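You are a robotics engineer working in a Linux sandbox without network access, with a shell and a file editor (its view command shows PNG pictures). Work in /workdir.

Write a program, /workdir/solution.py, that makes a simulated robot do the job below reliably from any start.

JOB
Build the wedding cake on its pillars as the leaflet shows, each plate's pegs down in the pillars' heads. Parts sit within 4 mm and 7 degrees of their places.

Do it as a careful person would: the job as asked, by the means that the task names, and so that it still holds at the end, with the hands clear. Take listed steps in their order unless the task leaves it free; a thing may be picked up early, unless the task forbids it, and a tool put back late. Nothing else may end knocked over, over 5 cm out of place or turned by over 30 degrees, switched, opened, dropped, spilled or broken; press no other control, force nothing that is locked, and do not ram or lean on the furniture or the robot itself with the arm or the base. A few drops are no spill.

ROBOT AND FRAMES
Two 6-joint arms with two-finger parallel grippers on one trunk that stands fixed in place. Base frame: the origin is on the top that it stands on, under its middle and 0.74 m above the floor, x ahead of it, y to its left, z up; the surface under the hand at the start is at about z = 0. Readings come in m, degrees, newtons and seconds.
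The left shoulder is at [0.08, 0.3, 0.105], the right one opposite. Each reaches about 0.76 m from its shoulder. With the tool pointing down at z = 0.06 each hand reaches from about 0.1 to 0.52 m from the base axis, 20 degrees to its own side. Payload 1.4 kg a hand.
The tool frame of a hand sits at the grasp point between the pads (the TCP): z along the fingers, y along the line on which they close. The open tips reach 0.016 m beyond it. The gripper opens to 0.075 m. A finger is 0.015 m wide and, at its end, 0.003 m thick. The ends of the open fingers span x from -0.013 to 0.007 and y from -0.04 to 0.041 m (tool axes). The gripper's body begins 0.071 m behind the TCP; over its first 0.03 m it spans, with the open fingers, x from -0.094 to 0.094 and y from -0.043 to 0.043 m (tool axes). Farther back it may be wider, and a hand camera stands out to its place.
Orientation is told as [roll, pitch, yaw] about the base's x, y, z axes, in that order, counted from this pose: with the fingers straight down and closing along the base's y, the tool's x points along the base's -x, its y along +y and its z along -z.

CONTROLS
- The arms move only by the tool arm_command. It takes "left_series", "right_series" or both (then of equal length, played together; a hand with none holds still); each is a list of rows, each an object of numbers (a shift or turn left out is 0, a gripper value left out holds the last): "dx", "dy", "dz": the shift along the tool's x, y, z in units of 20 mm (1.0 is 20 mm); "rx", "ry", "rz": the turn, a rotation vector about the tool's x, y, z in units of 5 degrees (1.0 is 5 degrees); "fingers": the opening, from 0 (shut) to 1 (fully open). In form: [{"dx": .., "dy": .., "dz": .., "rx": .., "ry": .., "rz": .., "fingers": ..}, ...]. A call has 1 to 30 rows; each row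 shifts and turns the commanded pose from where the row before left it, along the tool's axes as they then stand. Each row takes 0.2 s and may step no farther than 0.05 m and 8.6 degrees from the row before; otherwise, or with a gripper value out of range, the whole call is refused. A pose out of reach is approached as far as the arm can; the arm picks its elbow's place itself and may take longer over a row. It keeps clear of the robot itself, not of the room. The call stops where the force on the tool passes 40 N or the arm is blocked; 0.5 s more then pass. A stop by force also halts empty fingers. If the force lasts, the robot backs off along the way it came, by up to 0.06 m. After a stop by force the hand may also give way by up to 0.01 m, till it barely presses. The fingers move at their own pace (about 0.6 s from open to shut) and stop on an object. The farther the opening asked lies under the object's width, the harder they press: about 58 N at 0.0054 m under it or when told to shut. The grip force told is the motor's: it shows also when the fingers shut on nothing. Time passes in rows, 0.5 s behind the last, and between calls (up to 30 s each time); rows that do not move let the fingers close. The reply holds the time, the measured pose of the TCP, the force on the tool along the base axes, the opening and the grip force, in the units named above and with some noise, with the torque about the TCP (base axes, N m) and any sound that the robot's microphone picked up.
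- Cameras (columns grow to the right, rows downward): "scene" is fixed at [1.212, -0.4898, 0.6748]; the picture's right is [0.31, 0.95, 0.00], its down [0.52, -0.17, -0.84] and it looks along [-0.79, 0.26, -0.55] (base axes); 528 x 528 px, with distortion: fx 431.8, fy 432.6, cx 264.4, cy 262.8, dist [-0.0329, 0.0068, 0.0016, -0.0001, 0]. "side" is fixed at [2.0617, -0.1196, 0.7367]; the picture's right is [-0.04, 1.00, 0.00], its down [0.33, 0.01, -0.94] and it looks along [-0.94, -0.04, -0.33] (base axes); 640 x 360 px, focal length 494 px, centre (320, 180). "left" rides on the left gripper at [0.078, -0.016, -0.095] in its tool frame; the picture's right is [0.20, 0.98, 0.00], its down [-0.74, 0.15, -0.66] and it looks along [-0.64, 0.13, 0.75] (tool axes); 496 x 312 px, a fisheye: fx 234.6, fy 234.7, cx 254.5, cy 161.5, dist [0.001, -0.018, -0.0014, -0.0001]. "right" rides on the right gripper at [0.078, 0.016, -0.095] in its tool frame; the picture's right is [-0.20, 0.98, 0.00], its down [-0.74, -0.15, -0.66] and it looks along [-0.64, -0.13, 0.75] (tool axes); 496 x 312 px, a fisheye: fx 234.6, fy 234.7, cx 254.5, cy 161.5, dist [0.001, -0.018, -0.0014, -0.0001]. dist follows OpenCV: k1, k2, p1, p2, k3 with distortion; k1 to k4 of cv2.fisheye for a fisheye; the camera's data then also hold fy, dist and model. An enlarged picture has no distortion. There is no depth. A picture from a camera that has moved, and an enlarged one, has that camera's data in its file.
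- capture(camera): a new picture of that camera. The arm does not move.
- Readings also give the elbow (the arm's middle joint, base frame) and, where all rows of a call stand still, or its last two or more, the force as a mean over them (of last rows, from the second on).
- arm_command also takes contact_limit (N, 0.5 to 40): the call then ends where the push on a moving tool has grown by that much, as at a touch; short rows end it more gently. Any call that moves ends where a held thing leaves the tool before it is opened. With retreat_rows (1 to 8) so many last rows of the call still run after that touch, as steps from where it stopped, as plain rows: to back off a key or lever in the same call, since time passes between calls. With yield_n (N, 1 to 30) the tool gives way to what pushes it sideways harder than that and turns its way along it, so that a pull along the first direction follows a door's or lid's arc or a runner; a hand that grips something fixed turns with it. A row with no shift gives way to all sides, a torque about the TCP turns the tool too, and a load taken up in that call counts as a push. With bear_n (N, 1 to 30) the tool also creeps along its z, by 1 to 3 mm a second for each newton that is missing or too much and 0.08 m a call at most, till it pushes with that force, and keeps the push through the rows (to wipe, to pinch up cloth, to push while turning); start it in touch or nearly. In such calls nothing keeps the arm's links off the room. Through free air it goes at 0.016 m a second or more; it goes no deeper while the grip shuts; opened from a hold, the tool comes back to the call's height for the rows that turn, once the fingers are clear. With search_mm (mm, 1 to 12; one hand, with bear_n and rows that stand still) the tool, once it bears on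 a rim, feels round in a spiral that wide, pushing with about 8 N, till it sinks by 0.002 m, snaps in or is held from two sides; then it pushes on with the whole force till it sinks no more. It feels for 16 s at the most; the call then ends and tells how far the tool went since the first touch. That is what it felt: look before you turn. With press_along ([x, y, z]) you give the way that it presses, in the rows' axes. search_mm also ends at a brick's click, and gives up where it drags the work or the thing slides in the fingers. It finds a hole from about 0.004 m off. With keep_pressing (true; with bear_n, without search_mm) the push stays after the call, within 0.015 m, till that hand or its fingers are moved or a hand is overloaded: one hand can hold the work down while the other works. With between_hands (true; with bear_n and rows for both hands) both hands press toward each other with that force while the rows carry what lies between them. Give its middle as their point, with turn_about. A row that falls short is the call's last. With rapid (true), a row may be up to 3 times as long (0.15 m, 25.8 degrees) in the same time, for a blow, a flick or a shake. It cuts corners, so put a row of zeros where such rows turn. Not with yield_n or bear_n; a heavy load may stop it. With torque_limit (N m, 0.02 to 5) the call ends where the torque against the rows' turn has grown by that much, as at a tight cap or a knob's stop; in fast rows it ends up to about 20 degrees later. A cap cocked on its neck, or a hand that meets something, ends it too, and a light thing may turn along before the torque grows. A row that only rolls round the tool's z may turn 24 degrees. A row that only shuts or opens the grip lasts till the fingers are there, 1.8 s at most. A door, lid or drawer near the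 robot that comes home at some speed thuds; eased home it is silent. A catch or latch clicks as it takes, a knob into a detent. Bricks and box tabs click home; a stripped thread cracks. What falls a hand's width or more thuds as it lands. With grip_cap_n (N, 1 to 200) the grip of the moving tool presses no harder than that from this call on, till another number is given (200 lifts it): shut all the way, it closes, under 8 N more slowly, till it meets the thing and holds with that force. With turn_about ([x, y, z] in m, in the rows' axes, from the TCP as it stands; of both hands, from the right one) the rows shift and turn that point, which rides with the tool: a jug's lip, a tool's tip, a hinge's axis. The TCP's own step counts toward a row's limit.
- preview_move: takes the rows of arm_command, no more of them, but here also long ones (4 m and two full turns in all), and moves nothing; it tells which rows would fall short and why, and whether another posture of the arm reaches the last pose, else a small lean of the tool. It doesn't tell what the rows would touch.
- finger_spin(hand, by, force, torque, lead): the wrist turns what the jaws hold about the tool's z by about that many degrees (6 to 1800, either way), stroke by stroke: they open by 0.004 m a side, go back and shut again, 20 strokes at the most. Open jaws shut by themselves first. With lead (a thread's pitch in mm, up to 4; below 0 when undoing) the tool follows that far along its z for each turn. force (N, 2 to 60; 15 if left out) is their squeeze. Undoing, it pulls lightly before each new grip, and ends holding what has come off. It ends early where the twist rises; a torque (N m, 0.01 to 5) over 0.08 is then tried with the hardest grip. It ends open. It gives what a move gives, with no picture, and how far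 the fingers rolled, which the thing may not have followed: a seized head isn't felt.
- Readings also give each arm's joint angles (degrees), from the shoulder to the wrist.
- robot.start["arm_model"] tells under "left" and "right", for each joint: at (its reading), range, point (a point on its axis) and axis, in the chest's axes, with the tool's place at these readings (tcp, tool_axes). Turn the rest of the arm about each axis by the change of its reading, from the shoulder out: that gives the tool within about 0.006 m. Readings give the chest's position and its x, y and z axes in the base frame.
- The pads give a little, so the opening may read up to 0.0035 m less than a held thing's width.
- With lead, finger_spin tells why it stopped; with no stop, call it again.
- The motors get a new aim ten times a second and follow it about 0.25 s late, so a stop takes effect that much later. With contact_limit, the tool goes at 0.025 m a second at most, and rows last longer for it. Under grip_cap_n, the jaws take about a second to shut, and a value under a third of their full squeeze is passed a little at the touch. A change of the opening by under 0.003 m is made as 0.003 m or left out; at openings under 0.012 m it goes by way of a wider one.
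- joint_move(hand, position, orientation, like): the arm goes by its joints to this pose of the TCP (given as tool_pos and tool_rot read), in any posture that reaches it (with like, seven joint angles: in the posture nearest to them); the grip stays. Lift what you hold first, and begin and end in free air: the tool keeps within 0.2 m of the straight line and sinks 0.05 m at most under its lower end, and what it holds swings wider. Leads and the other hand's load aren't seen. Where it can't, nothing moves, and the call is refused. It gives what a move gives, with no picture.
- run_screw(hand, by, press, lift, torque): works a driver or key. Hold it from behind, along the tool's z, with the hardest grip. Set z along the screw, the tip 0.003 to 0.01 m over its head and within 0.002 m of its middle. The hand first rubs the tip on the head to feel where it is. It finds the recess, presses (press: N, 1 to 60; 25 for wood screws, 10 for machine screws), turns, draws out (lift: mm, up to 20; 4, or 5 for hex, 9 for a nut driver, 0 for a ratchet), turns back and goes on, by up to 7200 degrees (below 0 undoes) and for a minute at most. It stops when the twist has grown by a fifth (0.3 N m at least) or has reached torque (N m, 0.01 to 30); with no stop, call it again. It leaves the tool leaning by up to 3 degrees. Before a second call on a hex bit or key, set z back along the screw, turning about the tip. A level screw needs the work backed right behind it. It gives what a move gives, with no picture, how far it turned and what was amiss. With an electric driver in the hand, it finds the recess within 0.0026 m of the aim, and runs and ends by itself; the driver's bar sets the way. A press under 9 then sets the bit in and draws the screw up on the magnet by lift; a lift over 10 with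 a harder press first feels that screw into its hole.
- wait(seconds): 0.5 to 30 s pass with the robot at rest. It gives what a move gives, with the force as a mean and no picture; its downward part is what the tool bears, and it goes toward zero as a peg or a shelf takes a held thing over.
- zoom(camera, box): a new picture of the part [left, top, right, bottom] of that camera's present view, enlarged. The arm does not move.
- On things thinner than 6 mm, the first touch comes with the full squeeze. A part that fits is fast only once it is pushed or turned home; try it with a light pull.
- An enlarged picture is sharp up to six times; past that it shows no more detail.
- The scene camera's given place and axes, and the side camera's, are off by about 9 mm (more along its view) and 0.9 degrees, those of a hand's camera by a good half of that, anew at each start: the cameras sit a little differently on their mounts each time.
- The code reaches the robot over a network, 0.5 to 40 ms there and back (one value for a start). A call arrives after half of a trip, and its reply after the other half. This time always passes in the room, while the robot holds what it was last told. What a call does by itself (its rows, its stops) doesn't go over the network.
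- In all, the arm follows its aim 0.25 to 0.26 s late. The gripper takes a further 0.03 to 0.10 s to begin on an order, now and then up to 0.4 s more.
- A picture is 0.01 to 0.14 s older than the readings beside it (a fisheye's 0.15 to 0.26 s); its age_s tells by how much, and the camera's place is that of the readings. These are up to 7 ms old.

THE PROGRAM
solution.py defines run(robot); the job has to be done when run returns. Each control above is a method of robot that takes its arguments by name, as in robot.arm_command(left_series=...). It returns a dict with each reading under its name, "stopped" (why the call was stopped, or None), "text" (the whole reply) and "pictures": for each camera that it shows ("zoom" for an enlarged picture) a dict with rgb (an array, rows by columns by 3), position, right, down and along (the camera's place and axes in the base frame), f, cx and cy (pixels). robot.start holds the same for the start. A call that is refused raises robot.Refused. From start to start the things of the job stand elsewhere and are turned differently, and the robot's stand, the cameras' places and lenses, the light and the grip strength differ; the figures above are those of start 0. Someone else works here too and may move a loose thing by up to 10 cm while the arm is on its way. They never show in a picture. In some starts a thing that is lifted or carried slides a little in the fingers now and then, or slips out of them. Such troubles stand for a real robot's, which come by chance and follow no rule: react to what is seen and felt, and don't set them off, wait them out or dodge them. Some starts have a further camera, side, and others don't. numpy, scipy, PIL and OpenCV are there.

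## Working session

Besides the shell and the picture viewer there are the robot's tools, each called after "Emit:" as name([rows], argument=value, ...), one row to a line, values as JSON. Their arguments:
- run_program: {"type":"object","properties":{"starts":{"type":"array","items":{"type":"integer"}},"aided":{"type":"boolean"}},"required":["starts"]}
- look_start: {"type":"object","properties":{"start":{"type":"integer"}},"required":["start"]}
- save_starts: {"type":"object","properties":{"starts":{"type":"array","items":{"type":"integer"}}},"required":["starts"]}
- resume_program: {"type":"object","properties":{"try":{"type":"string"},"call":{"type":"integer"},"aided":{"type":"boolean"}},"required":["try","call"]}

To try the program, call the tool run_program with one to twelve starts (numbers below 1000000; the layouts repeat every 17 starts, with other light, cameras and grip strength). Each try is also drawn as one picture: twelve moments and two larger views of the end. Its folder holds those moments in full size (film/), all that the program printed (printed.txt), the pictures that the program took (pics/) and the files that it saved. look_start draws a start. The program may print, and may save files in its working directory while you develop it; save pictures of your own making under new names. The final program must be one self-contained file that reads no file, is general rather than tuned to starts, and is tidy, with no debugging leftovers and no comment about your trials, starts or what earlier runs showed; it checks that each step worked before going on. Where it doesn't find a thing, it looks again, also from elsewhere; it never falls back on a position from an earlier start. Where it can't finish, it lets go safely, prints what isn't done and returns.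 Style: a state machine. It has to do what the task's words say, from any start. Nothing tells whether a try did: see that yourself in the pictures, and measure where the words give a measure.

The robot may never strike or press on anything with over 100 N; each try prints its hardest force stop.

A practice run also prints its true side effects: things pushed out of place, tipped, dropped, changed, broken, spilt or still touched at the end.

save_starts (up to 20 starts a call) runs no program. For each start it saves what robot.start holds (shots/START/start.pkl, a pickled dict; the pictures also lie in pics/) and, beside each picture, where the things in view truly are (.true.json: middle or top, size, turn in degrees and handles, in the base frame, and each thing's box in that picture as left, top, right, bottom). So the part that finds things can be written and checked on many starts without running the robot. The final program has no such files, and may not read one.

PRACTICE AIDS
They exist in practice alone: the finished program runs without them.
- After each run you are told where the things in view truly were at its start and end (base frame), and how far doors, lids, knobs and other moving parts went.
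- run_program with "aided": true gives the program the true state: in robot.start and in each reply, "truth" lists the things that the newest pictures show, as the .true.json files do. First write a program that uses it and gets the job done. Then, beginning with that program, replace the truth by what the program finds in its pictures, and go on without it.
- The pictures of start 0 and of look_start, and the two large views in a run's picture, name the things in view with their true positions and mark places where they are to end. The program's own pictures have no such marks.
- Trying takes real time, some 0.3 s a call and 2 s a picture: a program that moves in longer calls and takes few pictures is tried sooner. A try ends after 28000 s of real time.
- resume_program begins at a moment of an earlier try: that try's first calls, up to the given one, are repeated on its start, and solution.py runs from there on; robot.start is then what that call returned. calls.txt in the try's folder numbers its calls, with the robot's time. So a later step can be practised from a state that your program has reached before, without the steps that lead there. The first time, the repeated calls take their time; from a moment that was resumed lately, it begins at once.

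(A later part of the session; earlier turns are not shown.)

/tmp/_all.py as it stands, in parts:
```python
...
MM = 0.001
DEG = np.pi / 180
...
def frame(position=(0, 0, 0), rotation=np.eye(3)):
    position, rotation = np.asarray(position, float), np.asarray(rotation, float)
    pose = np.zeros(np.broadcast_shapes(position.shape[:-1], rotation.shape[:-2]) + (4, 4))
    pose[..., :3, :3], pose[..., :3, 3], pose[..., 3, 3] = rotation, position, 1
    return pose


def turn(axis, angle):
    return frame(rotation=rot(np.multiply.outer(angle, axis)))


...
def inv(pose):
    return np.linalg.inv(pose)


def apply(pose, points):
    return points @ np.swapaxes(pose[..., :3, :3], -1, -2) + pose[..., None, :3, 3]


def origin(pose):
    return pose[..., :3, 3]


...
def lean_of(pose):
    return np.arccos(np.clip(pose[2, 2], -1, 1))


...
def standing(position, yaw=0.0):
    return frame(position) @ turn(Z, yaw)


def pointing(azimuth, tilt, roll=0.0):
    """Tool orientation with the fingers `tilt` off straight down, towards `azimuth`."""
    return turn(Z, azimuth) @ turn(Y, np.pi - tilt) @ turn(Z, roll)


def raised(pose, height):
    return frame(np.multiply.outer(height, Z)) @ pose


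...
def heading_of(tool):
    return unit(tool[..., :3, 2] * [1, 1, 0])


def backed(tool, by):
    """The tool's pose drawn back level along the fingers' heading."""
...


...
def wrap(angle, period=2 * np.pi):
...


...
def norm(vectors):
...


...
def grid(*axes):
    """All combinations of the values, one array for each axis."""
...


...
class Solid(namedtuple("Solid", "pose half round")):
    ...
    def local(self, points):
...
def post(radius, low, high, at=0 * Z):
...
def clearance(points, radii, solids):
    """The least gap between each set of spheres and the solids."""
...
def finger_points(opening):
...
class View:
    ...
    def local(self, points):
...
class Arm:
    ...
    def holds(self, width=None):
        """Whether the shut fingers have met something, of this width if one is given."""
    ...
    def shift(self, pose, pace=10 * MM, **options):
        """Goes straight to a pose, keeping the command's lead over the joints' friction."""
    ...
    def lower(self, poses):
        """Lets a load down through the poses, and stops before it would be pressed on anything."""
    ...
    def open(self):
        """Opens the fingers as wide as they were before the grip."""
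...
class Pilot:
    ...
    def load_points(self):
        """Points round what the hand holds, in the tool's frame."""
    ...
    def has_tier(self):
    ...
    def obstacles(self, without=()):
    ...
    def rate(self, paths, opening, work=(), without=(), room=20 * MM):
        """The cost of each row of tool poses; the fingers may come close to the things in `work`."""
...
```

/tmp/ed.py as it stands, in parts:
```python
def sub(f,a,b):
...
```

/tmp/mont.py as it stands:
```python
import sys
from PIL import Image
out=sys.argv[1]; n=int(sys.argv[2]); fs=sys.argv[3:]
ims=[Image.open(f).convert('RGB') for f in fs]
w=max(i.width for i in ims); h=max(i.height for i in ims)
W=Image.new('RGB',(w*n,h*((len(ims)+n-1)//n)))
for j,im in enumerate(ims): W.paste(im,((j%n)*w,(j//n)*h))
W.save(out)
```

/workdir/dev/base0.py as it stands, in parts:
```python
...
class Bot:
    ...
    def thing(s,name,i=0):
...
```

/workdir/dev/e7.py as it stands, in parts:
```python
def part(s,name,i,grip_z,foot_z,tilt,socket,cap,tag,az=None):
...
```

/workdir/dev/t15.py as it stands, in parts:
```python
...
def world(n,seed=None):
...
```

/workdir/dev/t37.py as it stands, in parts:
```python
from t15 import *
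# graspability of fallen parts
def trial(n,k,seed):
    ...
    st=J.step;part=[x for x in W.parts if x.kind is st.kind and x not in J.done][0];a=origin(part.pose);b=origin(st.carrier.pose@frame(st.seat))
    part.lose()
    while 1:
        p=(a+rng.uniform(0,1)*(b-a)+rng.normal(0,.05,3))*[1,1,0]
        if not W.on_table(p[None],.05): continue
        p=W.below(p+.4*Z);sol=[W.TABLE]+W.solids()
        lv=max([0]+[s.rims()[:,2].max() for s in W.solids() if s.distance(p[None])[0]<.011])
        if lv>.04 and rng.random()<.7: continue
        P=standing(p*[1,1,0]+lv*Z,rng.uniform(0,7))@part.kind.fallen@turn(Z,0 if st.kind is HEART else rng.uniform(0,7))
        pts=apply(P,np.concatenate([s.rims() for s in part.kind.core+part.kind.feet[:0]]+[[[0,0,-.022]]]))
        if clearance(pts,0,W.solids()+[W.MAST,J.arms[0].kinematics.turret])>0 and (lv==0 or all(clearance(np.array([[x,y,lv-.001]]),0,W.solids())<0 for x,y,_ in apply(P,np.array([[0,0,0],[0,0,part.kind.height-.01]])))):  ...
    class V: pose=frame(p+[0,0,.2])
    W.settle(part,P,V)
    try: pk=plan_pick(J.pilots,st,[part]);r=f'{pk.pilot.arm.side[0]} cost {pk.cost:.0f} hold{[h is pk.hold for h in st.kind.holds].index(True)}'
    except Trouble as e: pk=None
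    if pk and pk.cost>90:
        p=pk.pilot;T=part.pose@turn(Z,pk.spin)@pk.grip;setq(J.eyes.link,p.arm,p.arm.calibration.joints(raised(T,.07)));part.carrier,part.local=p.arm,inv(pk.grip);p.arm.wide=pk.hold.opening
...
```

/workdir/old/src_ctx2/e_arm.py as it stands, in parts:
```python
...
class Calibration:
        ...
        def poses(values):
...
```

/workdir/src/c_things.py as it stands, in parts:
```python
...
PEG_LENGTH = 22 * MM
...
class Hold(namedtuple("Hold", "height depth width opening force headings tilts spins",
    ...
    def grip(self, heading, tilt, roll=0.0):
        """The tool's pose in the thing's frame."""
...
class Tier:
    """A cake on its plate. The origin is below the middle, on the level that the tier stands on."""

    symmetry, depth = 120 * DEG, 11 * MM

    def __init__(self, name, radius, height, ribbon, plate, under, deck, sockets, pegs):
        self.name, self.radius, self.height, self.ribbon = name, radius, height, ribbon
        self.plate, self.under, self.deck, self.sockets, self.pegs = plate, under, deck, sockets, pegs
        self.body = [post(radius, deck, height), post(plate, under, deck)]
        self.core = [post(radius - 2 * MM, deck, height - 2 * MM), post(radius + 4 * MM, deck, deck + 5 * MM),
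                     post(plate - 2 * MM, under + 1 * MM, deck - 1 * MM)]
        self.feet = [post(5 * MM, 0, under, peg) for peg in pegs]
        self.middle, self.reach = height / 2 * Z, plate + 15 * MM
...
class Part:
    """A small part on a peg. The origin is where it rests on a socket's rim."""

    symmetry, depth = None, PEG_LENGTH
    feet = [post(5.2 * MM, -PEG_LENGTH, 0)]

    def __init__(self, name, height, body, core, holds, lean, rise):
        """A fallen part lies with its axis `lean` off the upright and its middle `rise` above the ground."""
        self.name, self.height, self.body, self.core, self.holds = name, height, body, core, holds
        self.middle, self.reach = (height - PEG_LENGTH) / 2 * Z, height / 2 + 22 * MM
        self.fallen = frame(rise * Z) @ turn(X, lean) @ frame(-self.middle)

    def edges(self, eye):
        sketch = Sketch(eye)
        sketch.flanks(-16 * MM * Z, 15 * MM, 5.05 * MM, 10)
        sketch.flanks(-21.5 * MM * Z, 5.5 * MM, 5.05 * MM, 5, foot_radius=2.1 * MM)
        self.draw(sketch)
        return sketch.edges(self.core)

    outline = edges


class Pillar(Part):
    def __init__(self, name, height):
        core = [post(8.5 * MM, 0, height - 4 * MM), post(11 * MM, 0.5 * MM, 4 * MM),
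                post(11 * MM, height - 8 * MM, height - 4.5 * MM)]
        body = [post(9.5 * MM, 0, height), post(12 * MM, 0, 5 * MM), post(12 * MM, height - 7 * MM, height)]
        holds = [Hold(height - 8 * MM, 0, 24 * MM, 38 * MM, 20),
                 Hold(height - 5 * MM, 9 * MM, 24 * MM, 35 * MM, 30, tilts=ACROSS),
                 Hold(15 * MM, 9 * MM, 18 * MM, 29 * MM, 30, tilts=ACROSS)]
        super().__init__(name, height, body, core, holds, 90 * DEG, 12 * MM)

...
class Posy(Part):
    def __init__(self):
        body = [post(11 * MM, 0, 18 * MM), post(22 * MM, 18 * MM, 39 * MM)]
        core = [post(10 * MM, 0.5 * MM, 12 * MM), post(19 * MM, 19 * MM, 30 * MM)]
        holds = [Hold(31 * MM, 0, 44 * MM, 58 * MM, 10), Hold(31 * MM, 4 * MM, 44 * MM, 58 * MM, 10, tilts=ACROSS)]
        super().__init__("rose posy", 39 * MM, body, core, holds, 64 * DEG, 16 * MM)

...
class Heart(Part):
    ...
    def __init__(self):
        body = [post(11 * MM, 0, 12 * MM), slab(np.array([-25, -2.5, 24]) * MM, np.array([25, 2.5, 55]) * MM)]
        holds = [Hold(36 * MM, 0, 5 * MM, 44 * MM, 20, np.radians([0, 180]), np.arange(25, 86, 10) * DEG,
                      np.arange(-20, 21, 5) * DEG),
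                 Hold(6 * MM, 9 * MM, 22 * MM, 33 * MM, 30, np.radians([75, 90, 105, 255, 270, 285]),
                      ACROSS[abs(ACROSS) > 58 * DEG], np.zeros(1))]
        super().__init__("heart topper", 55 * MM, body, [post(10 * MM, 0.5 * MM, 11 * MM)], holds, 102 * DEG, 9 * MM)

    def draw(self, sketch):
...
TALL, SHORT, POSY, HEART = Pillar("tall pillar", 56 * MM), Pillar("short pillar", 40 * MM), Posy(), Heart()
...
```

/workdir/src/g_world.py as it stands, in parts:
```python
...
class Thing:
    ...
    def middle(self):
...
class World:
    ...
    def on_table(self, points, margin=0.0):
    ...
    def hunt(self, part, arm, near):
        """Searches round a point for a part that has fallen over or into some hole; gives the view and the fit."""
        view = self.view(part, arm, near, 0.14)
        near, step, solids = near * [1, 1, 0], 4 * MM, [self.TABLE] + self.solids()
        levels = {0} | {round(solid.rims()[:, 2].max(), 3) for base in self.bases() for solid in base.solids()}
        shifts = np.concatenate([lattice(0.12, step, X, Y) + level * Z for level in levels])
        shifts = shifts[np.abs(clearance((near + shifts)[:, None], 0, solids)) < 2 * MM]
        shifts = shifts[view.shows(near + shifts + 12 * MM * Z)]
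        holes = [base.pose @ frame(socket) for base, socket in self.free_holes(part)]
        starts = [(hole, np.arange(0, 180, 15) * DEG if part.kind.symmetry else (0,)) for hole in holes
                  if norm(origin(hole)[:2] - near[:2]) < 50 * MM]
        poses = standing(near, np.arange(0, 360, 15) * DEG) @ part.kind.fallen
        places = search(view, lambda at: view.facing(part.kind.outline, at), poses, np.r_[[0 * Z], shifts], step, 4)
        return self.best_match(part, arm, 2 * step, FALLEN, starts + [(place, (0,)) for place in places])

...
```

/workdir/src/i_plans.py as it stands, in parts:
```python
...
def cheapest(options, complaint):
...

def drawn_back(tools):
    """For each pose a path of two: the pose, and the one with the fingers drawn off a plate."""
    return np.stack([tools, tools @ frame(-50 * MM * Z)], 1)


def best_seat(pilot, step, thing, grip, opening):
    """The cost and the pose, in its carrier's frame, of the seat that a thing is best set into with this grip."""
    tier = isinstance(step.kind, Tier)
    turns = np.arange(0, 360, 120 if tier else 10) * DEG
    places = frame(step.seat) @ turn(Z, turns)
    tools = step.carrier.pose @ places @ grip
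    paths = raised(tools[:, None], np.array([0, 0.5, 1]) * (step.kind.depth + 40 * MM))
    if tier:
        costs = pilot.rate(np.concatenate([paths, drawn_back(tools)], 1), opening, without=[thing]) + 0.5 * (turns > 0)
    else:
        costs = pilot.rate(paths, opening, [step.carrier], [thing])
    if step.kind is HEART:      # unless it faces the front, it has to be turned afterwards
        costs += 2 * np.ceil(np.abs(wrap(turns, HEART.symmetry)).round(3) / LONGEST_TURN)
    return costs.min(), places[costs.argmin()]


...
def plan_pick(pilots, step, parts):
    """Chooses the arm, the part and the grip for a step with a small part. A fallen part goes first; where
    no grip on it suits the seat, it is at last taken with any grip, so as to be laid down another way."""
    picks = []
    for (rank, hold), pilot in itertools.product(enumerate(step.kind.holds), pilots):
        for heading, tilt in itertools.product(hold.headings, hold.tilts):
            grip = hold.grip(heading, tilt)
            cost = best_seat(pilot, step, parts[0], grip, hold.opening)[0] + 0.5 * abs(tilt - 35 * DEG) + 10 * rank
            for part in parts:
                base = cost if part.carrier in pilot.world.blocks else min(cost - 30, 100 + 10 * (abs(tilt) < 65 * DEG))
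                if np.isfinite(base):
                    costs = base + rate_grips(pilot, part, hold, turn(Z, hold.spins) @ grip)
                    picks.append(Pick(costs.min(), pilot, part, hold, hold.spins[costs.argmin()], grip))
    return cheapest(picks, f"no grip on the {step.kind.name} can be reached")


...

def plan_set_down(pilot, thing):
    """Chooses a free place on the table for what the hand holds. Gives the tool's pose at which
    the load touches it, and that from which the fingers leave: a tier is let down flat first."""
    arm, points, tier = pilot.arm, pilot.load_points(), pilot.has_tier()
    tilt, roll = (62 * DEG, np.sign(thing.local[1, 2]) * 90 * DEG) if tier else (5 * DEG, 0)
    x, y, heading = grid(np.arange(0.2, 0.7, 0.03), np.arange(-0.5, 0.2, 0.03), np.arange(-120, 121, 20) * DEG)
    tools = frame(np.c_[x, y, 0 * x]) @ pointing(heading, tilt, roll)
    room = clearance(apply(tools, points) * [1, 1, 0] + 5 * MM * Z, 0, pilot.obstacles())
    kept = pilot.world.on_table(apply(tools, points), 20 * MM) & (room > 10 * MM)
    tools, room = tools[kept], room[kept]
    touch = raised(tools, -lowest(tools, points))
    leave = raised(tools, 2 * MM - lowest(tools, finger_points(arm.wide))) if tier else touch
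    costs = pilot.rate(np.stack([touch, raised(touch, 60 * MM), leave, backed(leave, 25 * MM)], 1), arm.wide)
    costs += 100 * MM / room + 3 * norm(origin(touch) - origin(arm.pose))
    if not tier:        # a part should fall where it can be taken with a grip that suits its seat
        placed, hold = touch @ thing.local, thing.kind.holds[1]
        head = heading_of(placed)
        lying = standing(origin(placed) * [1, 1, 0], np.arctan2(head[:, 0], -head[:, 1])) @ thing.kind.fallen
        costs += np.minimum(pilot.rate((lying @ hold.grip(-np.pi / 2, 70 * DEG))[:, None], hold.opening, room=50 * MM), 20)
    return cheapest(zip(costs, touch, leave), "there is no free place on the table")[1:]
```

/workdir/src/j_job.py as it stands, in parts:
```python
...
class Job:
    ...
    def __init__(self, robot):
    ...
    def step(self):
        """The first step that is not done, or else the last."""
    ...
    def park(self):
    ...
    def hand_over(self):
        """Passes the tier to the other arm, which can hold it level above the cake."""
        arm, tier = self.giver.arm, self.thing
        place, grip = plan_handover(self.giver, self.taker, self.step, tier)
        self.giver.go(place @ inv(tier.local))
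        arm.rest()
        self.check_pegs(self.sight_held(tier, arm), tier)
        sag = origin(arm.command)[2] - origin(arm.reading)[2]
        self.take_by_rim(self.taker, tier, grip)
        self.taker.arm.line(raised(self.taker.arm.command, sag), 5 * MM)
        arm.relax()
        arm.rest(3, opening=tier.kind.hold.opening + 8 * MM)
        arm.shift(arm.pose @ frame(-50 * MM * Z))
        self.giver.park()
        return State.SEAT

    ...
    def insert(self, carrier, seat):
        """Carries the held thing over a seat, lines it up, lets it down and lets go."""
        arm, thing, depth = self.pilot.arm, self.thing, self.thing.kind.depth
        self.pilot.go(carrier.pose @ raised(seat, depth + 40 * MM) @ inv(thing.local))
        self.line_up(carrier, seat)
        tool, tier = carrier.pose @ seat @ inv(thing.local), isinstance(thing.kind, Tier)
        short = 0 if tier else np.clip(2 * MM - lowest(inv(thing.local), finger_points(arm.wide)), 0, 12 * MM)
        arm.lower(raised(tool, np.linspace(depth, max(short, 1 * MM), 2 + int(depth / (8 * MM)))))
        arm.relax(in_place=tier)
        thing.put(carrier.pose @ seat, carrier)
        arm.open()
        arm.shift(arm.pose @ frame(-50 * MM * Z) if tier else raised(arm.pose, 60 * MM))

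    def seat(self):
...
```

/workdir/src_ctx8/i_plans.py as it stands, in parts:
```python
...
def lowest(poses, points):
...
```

```bash
cd /workdir/runs; python3 /tmp/mont.py /tmp/m.png 4 022_start77/218_HUNT*.jpg 022_start77/219*.jpg 022_start77/223_HUNT*.jpg 022_start77/224*.jpg; grep -E "hunt merit 0.[5-9]|TROUBLE|PICK" 022_start79/log.txt | tail -8 | cut -c1-150; grep -B6 -A3 "held thing left" 022_start72/log.txt | cut -c1-330 | head -24
```

```text
    hunt merit 0.71 [ 224.4 -325.5   12.5] yaw 40.1 lean 100.94
    hunt merit 0.74 [ 221.6 -324.9   12.9] yaw 39.8 lean 101.10
    PICK right -15.9 hold (0.006, 0.009000000000000001) spin 0.0 tilt 90.0 loose True
!! TROUBLE check the heart topper does not sit in its place
    hunt merit 0.65 [ 111.3 -287.8   10.6] yaw 80.8 lean 102.71
    hunt merit 0.72 [ 112.6 -286.4   12. ] yaw 80.8 lean 101.25
!! TROUBLE pick no grip on the heart topper can be reached
    hunt merit 0.63 [ 113.5 -287.7   12.4] yaw 80.8 lean 102.49
      play1  right t 1000.5 p [ 470.4 -382.4   17.2] read-cmd [ 1.3 -0.2  0.5] [ 0.16  0.02 -0.03] F [1.4, -0.1, -1.3] T [0.02, 0.03, -0.04] w 0.0186 0.0 
      play3  right t 1001.6 p [ 474.  -385.3   15.5] read-cmd [1.1 0.  2.7] [-0.13 -0.56  0.12] F [-6.7, 2.3, 5.1] T [0.0, 0.0, -0.04] w 0.0182 0.0 
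      play1  right t 1002.4 p [ 474.4 -385.7   15.9] read-cmd [ 1.2 -0.1  3.1] [-0.13 -0.55  0.02] F [-3.7, 2.9, 2.2] T [0.0, -0.03, -0.08] w 0.0182 0.0 
   ## truth moved top cake tier (array([ 0.528, -0.446,  0.031]), 134.0) -> [ 0.543 -0.457  0.039] 133.0 tilt 20 t 1003.7
      play3 0 right t 1003.7 p [ 485.5 -392.    40.8] read-cmd [13.1 -6.2 28. ] [-0.96 -7.05 -1.05] F [-0.4, 1.3, 4.9] T [-0.26, -0.31, -0.01] w 0.0046 56.9 
      play24  right t 1009.9 p [ 472.8 -382.7  130.8] read-cmd [0. 0. 0.] [0. 0. 0.] F [0.1, 0.5, 0.7] T [0.03, -0.04, -0.01] w 0.0 39.1 
!! TROUBLE pinch the right arm stopped: stopped in row 22 (right hand): the held thing left the tool; the commanded pose is now the measured one
== recover 8 t 1009.9 cpu 240
      play3 18 right t 1011.4 p [ 472.8 -382.8  130.8] read-cmd [ 0.  -0.1  0. ] [ 0.08 -0.06 -0.  ] F [-0.5, 0.2, -0.6] T [0.0, 0.03, 0.01] w 0.0179 0.0 
      play3  right t 1012.5 p [ 454.7 -367.5  130.9] read-cmd [ 1.  -0.9  0.1] [-0.07  0.16  0.1 ] F [2.5, -0.9, -1.7] T [0.0, 0.07, 0.05] w 0.0179 0.1 
```

View /tmp/m.png

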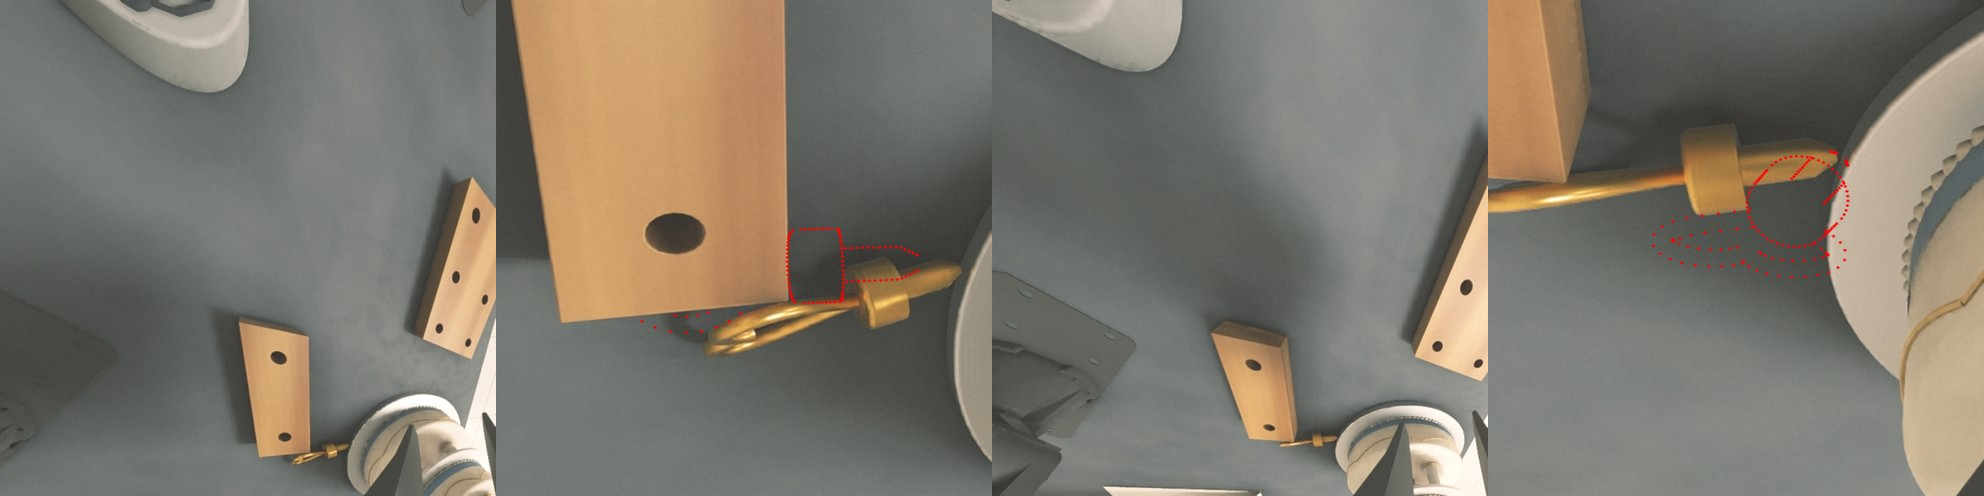

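```bash
cd /workdir/runs; grep -E "TROUBLE" 021_start46/log.txt | cut -c1-200; for r in 019_start46 022_start72; do grep -E -B32 "held thing left" $r/log.txt | grep -E "PLAN|pinch_|play3 0|play24" | cut -c1-200; done; echo; echo "top tier lifts:"; for r in 019_* 022_*; do grep -E -A2 "play24" $r/log.txt | grep -E "pinch_top" | sed 's/.*inhand/inhand/' | tr '\n' ' '; grep -E -B1 "play24" $r/log.txt | grep "play3 0" | tail -1 | sed 's/.*read-cmd/ read-cmd/' | cut -c1-130; done
```

```text
    PLAN PINCH 5.2 slope 30.0 head -28.0 up 0.9 (np.float64(0.0), np.float64(0.13))
   118_pinch_top_tier_right s=0.90 n=253 sh=1.00 [ 488.8 -451.4    1.7] yaw 131.8 lean 0.55 d [0.6 0.6 1.7] [-0.51  0.19  0.34]  
   119_pinch_top_tier_right s=0.88 n=218 sh=0.84 [ 489.4 -450.7    1. ] yaw 131.9 lean 0.58 d [ 0.6  0.7 -0.7] [0.   0.08 0.17]  
      play3 0 right t 676.1 p [ 443.7 -467.3   39. ] read-cmd [10.6 -6.4 23.6] [-1.33 -5.92 -0.54] F [1.9, -0.4, 4.1] T [-0.04, -0.31, -0.09] w 0.0043 57.1 
      play24  right t 683.0 p [ 431.5 -461.6  148.8] read-cmd [0. 0. 0.] [0. 0. 0.] F [1.3, -0.7, 0.8] T [0.0, 0.03, -0.02] w 0.0 43.6 
   263_pinch_top_tier_right s=0.89 n=187 sh=0.73 [ 515.9 -421.2   -1.8] yaw 133.9 lean 0.28 d [-0.3 -1.1 -1.8] [0.1  0.27 1.19] TRUE [-9. 23. -2.] yaw 134.0 tilt 0 
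   264_pinch_top_tier_right s=0.89 n=190 sh=0.73 [ 516.7 -421.2   -2.7] yaw 133.3 lean 0.39 d [ 0.9  0.  -0.9] [ 0.15  0.04 -0.54] TRUE [-8. 23. -3.] yaw 134.0 tilt 0 
      play3 0 right t 1003.7 p [ 485.5 -392.    40.8] read-cmd [13.1 -6.2 28. ] [-0.96 -7.05 -1.05] F [-0.4, 1.3, 4.9] T [-0.26, -0.31, -0.01] w 0.0046 56.9 
      play24  right t 1009.9 p [ 472.8 -382.7  130.8] read-cmd [0. 0. 0.] [0. 0. 0.] F [0.1, 0.5, 0.7] T [0.03, -0.04, -0.01] w 0.0 39.1 

top tier lifts:
 read-cmd [10.6 -6.4 23.6] [-1.33 -5.92 -0.54] F [1.9, -0.4, 4.1] T [-0.04, -0.31, -0.09] w 0.0043 57.1 
inhand [ 43.8 -14.8  49. ]  read-cmd [ 8.4 -6.5 27.1] [-1.54 -5.72 -0.56] F [0.4, -0.6, 5.4] T [0.08, -0.34, -0.01] w 0.0046 57.9 
inhand [34.1 15.5 49.7]  read-cmd [ 1.4 -7.3 19.9] [-5.77 -0.68 -1.11] F [0.1, -1.2, 6.9] T [-0.58, -0.11, 0.1] w 0.0046 58.9 
inhand [34.6 15.7 50.8]  read-cmd [-4.7 -6.2 19.9] [-5.65  1.05 -0.81] F [3.7, 1.2, 6.4] T [-0.64, 0.11, 0.1] w 0.0046 58.9 
inhand [ 0.6 15.  62.5]  read-cmd [ 5.9 -0.8 13.7] [-0.41 -4.74 -1.39] F [-2.0, 0.5, 4.5] T [-0.14, -0.47, 0.08] w 0.007 52.8 
inhand [46.1 16.1 45.6]  read-cmd [13.8 -2.6 23.7] [-2.25 -5.32  0.28] F [1.7, 1.0, 2.7] T [-0.29, -0.26, 0.07] w 0.0046 58.5 
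inhand [45.3 15.7 44.9]  read-cmd [11.2 -1.6 20.2] [-1.99 -4.88  0.3 ] F [0.9, 0.0, 5.5] T [-0.27, -0.24, 0.02] w 0.0044 56.1 
inhand [40.6 15.8 47. ]  read-cmd [ 9.4 -0.9 24.6] [-2.19 -5.51  0.16] F [1.8, 1.1, 5.3] T [-0.36, -0.28, 0.06] w 0.0046 54.1 
inhand [44.3 14.7 44.6]  read-cmd [11.  -0.7 22. ] [-1.99 -5.16  0.19] F [-0.1, -1.3, 5.3] T [-0.25, -0.24, 0.04] w 0.0048 51.2 
inhand [45.6 15.2 44.6]  read-cmd [12.4 -4.7 22.3] [-2.2  -5.11 -0.52] F [2.8, 1.1, 3.9] T [-0.29, -0.25, 0.05] w 0.0046 57.0 
inhand [ -3.  -15.4  63.3]  read-cmd [11.7 -2.7 24.7] [-1.32 -6.09 -0.22] F [-0.7, 0.5, 3.5] T [-0.22, -0.29, -0.01] w 0.0051 51.2 
inhand [ -0.2 -14.4  63.1]  read-cmd [13.1 -6.1 28.8] [-1.4  -6.77 -0.81] F [1.2, -0.8, 2.7] T [-0.22, -0.34, 0.0] w 0.0047 53.9 
 read-cmd [ 5.9  4.4 21. ] [ 1.56 -4.79  2.17] F [3.4, -2.5, 6.2] T [0.37, -0.55, -0.1] w 0.0075 51.5 
inhand [ 43.1 -15.7  45.6]  read-cmd [ 6.7 -6.4 24.3] [-1.07 -5.34 -0.26] F [-0.4, 0.0, 6.4] T [0.07, -0.32, -0.03] w 0.0044 58.0 
 read-cmd [13.1 -6.2 28. ] [-0.96 -7.05 -1.05] F [-0.4, 1.3, 4.9] T [-0.26, -0.31, -0.01] w 0.0046 56.9 
inhand [43.2 15.4 46.6]  read-cmd [11.1  0.  22.2] [-1.95 -4.76 -0.09] F [-0.9, 1.8, 6.7] T [-0.43, -0.18, 0.05] w 0.0046 58.8 
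inhand [ -2.2 -14.7  63.5]  read-cmd [12.8 -6.9 28.7] [-0.64 -7.17 -1.03] F [-0.8, 1.0, 3.7] T [-0.25, -0.29, 0.0] w 0.0048 57.4 
inhand [43.5 14.3 42.3]  read-cmd [13.2 -4.6 26.3] [-2.75 -5.29  0.08] F [1.3, 0.6, 5.3] T [-0.33, -0.22, 0.11] w 0.0048 53.7 
```

```bash
cd /workdir; python3 - <<'E'
exec(open('/tmp/ed.py').read())
sub('c_things.py','''    def __init__(self, name, height, body, core, holds, lean, rise):
        """A fallen part lies with its axis `lean` off the upright and its middle `rise` above the ground."""
        self.name, self.height, self.body, self.core, self.holds = name, height, body, core, holds
        self.middle, self.reach = (height - PEG_LENGTH) / 2 * Z, height / 2 + 22 * MM
        self.fallen = frame(rise * Z) @ turn(X, lean) @ frame(-self.middle)
''','''    def __init__(self, name, height, body, core, holds, rests):
        """The first hold is for the upright part; one by the peg is added, which serves only to move it.
        Each of the ways it rests when fallen is a lean, a turn about its axis and the height of its middle."""
        self.name, self.height, self.body, self.core = name, height, body, core
        self.holds = holds + [holds[-1]._replace(height=-10 * MM, depth=9 * MM, width=10 * MM, opening=22 * MM, force=30)]
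        self.middle, self.reach = (height - PEG_LENGTH) / 2 * Z, height / 2 + 22 * MM
        self.rests = np.array([frame(rise * Z) @ turn(X, lean * DEG) @ turn(Z, spin * DEG) @ frame(-self.middle)
                               for lean, spin, rise in rests])
''')
sub('c_things.py','holds, 90 * DEG, 12 * MM)','holds, [(90, 0, 12 * MM), (180, 0, (height + PEG_LENGTH) / 2)])')
sub('c_things.py','holds, 64 * DEG, 16 * MM)','holds, [(64, 0, 16 * MM), (180, 0, 31 * MM)])')
sub('c_things.py','''[post(10 * MM, 0.5 * MM, 11 * MM)], holds, 102 * DEG, 9 * MM)''','''[post(10 * MM, 0.5 * MM, 11 * MM)], holds,
                         [(102, 0, 9 * MM), (76, 90, 15 * MM)])''')
sub('g_world.py','''        poses = standing(near, np.arange(0, 360, 15) * DEG) @ part.kind.fallen
''','''        poses = np.concatenate(standing(near, np.arange(0, 360, 15) * DEG)[:, None] @ part.kind.rests)
''')
sub('i_plans.py','''thing.kind.fallen''','''thing.kind.rests[0]''')
sub('i_plans.py','''def drawn_back(tools):
    """For each pose a path of two: the pose, and the one with the fingers drawn off a plate."""
    return np.stack([tools, tools @ frame(-50 * MM * Z)], 1)
''','''def drawn_back(tools, by=Tier.clear_off):
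    """For each pose a path of two: the pose, and the one with the fingers drawn off a thing."""
    return np.stack([tools, tools @ frame(-by * Z)], 1)
''')
sub('c_things.py','''    symmetry, depth = 120 * DEG, 11 * MM
''','''    symmetry, depth, clear_off = 120 * DEG, 11 * MM, 50 * MM
''')
sub('c_things.py','''    symmetry, depth = None, PEG_LENGTH
''','''    symmetry, depth, clear_off = None, PEG_LENGTH, 30 * MM
''')
sub('c_things.py','''    """A cake on its plate. The origin is below the middle, on the level that the tier stands on."""''','''    """A cake on its plate. The origin is below the middle, on the level that the tier stands on.
    Its pegs sink in by `depth`, and the fingers come off it when drawn back by `clear_off`."""''')
sub('i_plans.py','''    tier = isinstance(step.kind, Tier)
    turns = np.arange(0, 360, 120 if tier else 10) * DEG
''','''    tier = isinstance(step.kind, Tier)
    if not tier and stop_short(grip, opening) > 12 * MM:
        return np.inf, None
    turns = np.arange(0, 360, 120 if tier else 10) * DEG
''')
sub('i_plans.py','''    if tier:
        costs = pilot.rate(np.concatenate([paths, drawn_back(tools)], 1), opening, without=[thing]) + 0.5 * (turns > 0)
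''','''    paths = np.concatenate([paths, drawn_back(tools, step.kind.clear_off)[:, 1:]], 1)
    if tier:
        costs = pilot.rate(paths, opening, without=[thing]) + 0.5 * (turns > 0)
''')
sub('i_plans.py','''def best_seat(''','''def stop_short(grip, opening):
    """How far above its seat a small part has to be let go, for the fingers to keep off the cake."""
    return max(2 * MM - lowest(grip, finger_points(opening)), 1 * MM)


def best_seat(''')
sub('j_job.py','''        short = 0 if tier else np.clip(2 * MM - lowest(inv(thing.local), finger_points(arm.wide)), 0, 12 * MM)
        arm.lower(raised(tool, np.linspace(depth, max(short, 1 * MM), 2 + int(depth / (8 * MM)))))
''','''        short = 1 * MM if tier else stop_short(inv(thing.local), arm.wide)
        arm.lower(raised(tool, np.linspace(depth, short, 2 + int(depth / (8 * MM)))))
''')
sub('j_job.py','''        arm.shift(arm.pose @ frame(-50 * MM * Z) if tier else raised(arm.pose, 60 * MM))
''','''        arm.shift(arm.pose @ frame(-thing.kind.clear_off * Z))
        if not tier:
            arm.shift(raised(arm.pose, 30 * MM))
''')
sub('j_job.py','''        arm.shift(arm.pose @ frame(-50 * MM * Z))
        self.giver.park()''','''        arm.shift(arm.pose @ frame(-Tier.clear_off * Z))
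        self.giver.park()''')
sub('i_plans.py','''    for (rank, hold), pilot in itertools.product(enumerate(step.kind.holds), pilots):
        for heading, tilt in itertools.product(hold.headings, hold.tilts):
''','''    for (rank, hold), pilot in itertools.product(enumerate(step.kind.holds), pilots):
        suited = [part for part in parts if rank == 0 or part.carrier is None]
        for heading, tilt in itertools.product(hold.headings, hold.tilts if suited else []):
''')
sub('i_plans.py','''            for part in parts:
                base''','''            for part in suited:
                base''')
s=open('/workdir/src/i_plans.py').read()
i=s.index('def plan_set_down')
s=s[:i]+'''def plan_set_down(pilot, thing):
    """Chooses a free place on the table for what the hand holds. Gives the tool's pose at which
    the load touches it, and that from which the fingers leave: a tier is let down flat first."""
    arm, tier = pilot.arm, pilot.has_tier()
    fingers, axis = finger_points(arm.wide), thing.local[:3, 2]
    points = np.r_[pilot.load_points(), fingers[fingers[:, 2] > 0]]
    tilts = [62 * DEG] if tier else [5 * DEG, np.clip(wrap(np.arctan2(axis[2], -axis[0]), np.pi), -40 * DEG, 40 * DEG)]
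    x, y, heading, tilt = grid(np.arange(0.2, 0.7, 0.03), np.arange(-0.5, 0.2, 0.03), np.arange(-120, 121, 20) * DEG, tilts)
    tools = frame(np.c_[x, y, 0 * x]) @ pointing(heading, tilt, np.sign(axis[1]) * 90 * DEG * tier)
    room = clearance(apply(tools, points) * [1, 1, 0] + 5 * MM * Z, 0, pilot.obstacles())
    kept = pilot.world.on_table(apply(tools, points), 20 * MM) & (room > 10 * MM)
    tools, room = tools[kept], room[kept]
    touch = raised(tools, -lowest(tools, points))
    leave = raised(tools, 2 * MM - lowest(tools, fingers)) if tier else touch
    costs = pilot.rate(np.stack([touch, raised(touch, 60 * MM), leave, backed(leave, 25 * MM)], 1), arm.wide)
    costs += 100 * MM / room + 3 * norm(origin(touch) - origin(arm.pose))
    if not tier:
        costs += rate_lying(pilot, thing.kind, touch @ thing.local)
    return cheapest(zip(costs, touch, leave), "there is no free place on the table")[1:]


def rate_lying(pilot, kind, poses):
    """The cost of letting a small part go in these poses: it should lie down where it can be gripped well."""
    head, hold = heading_of(poses), kind.holds[1]
    lying = standing(origin(poses) * [1, 1, 0], np.arctan2(head[:, 0], -head[:, 1])) @ kind.rests[0]
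    costs = pilot.rate((lying @ hold.grip(-np.pi / 2, 70 * DEG))[:, None], hold.opening, room=50 * MM)
    return np.minimum(costs, 20) + 10 * poses[:, 2, 2] ** 2
'''
open('/workdir/src/i_plans.py','w').write(s)
E
cd dev; python3 - <<'E'
from lib import *
for t in (30,70,90,120,135,-60,-120):
    a=inv(POSY.holds[0].grip(0,t*DEG))[:3,2];tau=wrap(np.arctan2(a[2],-a[0]),np.pi);print(t,np.degrees(tau).round(),np.degrees(lean_of(pointing(0,tau)@inv(POSY.holds[0].grip(0,t*DEG)))).round())
E
sed -i 's/part.kind.fallen@turn/part.kind.rests[REST]@turn/; s/part.kind.fallen/part.kind.rests[0]/; s/^from t15 import \*/from t15 import *\nREST=int(os.environ.get("R",0))/' t37.py; (R=1 python3 t37.py 0 9  > /tmp/a.txt &) ; time python3 t37.py 9 6 > /tmp/b.txt; sleep 15; cat /tmp/a.txt; echo; cat /tmp/b.txt | cut -c1-140
```

```text
30 -60.0 90.0
70 -20.0 90.0
90 0.0 90.0
120 30.0 90.0
135 45.0 90.0
-60 30.0 90.0
-120 -30.0 90.0
0 rose posy [ 0.3 -0.1] lv 0.072 yaw -84.0 gap 10 l cost 102 hold2 tilt 135 stow inf down [ 0.19 -0.01] 120.0 THEN no grip on the rose posy can be reached
1 rose posy [ 0.34 -0.09] lv 0.072 yaw 149.0 gap 10 l cost 102 hold2 tilt 135 stow inf down [0.36 0.02] 60.0 then l -26
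2 rose posy [ 0.23 -0.18] lv 0 yaw -44.0 gap 13 l cost 102 hold2 tilt 135 stow inf down [0.41 0.02] -100.0 then l -23
3 rose posy [ 0.2  -0.07] lv 0 yaw 30.0 gap 31 r cost 102 hold2 tilt 135 stow inf down [ 0.21 -0.28] -60.0 then r -26
4 rose posy [ 0.21 -0.18] lv 0 yaw 58.0 gap 46 l cost 102 hold2 tilt 135 stow inf down [0.38 0.02] -100.0 then l -21
5 rose posy [ 0.25 -0.21] lv 0.01 yaw 87.0 gap 3 r cost 102 hold2 tilt 135 stow inf down [ 0.53 -0.18] 80.0 then r -21
6 rose posy [ 0.19 -0.16] lv 0 yaw -150.0 gap 22 l cost 102 hold2 tilt 135 stow inf down [0.41 0.02] -100.0 then l -24
7 rose posy [ 0.29 -0.06] lv 0 yaw 51.0 gap 7 r cost 102 hold2 tilt 135 stow inf down [ 0.24 -0.31] -60.0 then r -26
8 rose posy [ 0.22 -0.13] lv 0 yaw -121.0 gap 9 l cost 102 hold2 tilt 135 stow inf down [0.41 0.02] -100.0 then l -24
9 rose posy [ 0.17 -0.16] lv 0.031 yaw -143.0 gap 4 l cost 102 hold2 tilt 135 stow inf down [ 0.19 -0.02] 180.0 then r -25
10 rose posy [ 0.27 -0.04] lv 0 yaw 122.0 gap 27 r cost 102 hold2 tilt 135 stow inf down [ 0.21 -0.31] -60.0 then r -26
11 rose posy [ 0.26 -0.02] lv 0 yaw -5.0 gap 16 r cost 102 hold2 tilt 135 stow inf down [ 0.24 -0.28] -60.0 then r -27
12 rose posy [ 0.2  -0.07] lv 0 yaw -17.0 gap 12 r cost 102 hold2 tilt 135 stow inf down [ 0.24 -0.31] -60.0 then r -26
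13 rose posy [ 0.1  -0.08] lv 0 yaw -8.0 gap 43 r cost 102 hold2 tilt 135 stow inf down [ 0.24 -0.31] -60.0 then r -27
14 rose posy [0.3 0.1] lv 0.071 yaw 78.0 gap 10 r cost 102 hold2 tilt 135 stow inf down [ 0.24 -0.28] -60.0 then r -27
15 rose posy [0.34 0.01] lv 0 yaw 13.0 gap 23 r cost 102 hold2 tilt 135 stow inf down [ 0.21 -0.31] -60.0 then r -26
16 rose posy [ 0.24 -0.16] lv 0 yaw -80.0 gap 24 l cost 102 hold2 tilt 135 stow inf down [ 0.19 -0.02] -160.0 then l -23
2 heart topper [ 0.21 -0.11] lv 0 yaw -40.0 gap 42 FAIL | r low0 reach0/0 fing0(-1000) body0 | l low0 reach0/0 fing0(-1000) body0
5 heart topper [ 0.27 -0.08] lv 0 yaw -64.0 gap 20 FAIL | r low0 reach0/0 fing0(-1000) body0 | l low0 reach0/0 fing0(-1000) body0
6 heart topper [ 0.3  -0.03] lv 0 yaw -122.0 gap 21 FAIL | r low0 reach0/0 fing0(-1000) body0 | l low0 reach0/0 fing0(-1000) body0
7 heart topper [ 0.22 -0.  ] lv 0 yaw -89.0 gap 21 FAIL | r low0 reach0/0 fing0(-1000) body0 | l low0 reach0/0 fing0(-1000) body0
8 heart topper [ 0.14 -0.24] lv 0 yaw 128.0 gap 51 FAIL | r low0 reach0/0 fing0(-1000) body0 | l low0 reach0/0 fing0(-1000) body0
11 heart topper [ 0.27 -0.03] lv 0 yaw -58.0 gap 19 FAIL | r low0 reach0/0 fing0(-1000) body0 | l low0 reach0/0 fing0(-1000) body0
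12 heart topper [ 0.24 -0.02] lv 0 yaw -28.0 gap 12 FAIL | r low0 reach0/0 fing0(-1000) body0 | l low0 reach0/0 fing0(-1000) body0
14 heart topper [ 0.27 -0.02] lv 0 yaw -116.0 gap 4 FAIL | r low0 reach0/0 fing0(-1000) body0 | l low0 reach0/0 fing0(-1000) body0

2 heart topper [ 0.21 -0.11] lv 0 yaw -40.0 gap 43 l cost 102 hold2 tilt 120 stow inf down [0.37 0.03] 40.0 then l -13
5 heart topper [ 0.27 -0.08] lv 0 yaw -64.0 gap 21 r cost 102 hold2 tilt 120 stow inf down [ 0.46 -0.37] -120.0 then r -16
6 heart topper [ 0.3  -0.03] lv 0 yaw -122.0 gap 21 r cost 102 hold2 tilt 90 stow inf down [ 0.22 -0.3 ] 120.0 then r -16
7 heart topper [ 0.22 -0.  ] lv 0 yaw -89.0 gap 21 r cost 102 hold2 tilt 105 stow inf down [ 0.46 -0.44] -100.0 then r -15
8 heart topper [ 0.14 -0.24] lv 0 yaw 128.0 gap 51 l cost 102 hold2 tilt 75 stow inf down [ 0.24 -0.02] -180.0 then r -16
10 heart topper [0.31 0.03] lv 0 yaw -29.0 gap 0 l cost 105 hold1 tilt 105 stow inf down [0.36 0.02] 40.0 then l -12
11 heart topper [ 0.27 -0.03] lv 0 yaw -58.0 gap 19 l cost 102 hold2 tilt 120 stow inf down [0.37 0.03] 40.0 then l -11
12 heart topper [ 0.24 -0.02] lv 0 yaw -28.0 gap 13 l cost 102 hold2 tilt 135 stow inf down [0.34 0.05] 40.0 then l -14
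13 heart topper [0.13 0.12] lv 0 yaw -139.0 gap 31 l cost 102 hold1 tilt 105 stow inf down [ 0.2  -0.18] -80.0 then r -16
14 heart topper [ 0.27 -0.02] lv 0 yaw -116.0 gap 3 l cost 104 hold2 tilt 120 stow inf down [0.34 0.05] 20.0 then l -13
0 short pillar [0.36 0.07] lv 0 yaw -109.0 gap 5 r cost 102 hold3 tilt 75 stow inf down [ 0.2  -0.28] -80.0 then r -16
1 short pillar [0.33 0.05] lv 0 yaw -62.0 gap 4 l cost 102 hold2 tilt 105 stow inf down [0.35 0.04] 40.0 then l -16
5 short pillar [0.3  0.03] lv 0.031 yaw 131.0 gap 1 r cost 14 hold2
8 short pillar [ 0.27 -0.01] lv 0 yaw -37.0 gap 26 r cost 11 hold2
9 short pillar [0.31 0.02] lv 0 yaw 50.0 gap 2 r cost 102 hold3 tilt 105 stow inf down [ 0.21 -0.37] 40.0 then r -16
13 short pillar [0.4  0.07] lv 0 yaw 177.0 gap 6 l cost 102 hold3 tilt 90 stow inf down [ 0.24 -0.06] 60.0 then r -15
14 short pillar [0.14 0.13] lv 0 yaw -104.0 gap 7 r cost 103 hold1 tilt 90 stow inf down [ 0.21 -0.25] 120.0 then r -16
real	5m47.315s
user	5m14.037s
sys	0m23.970s
```

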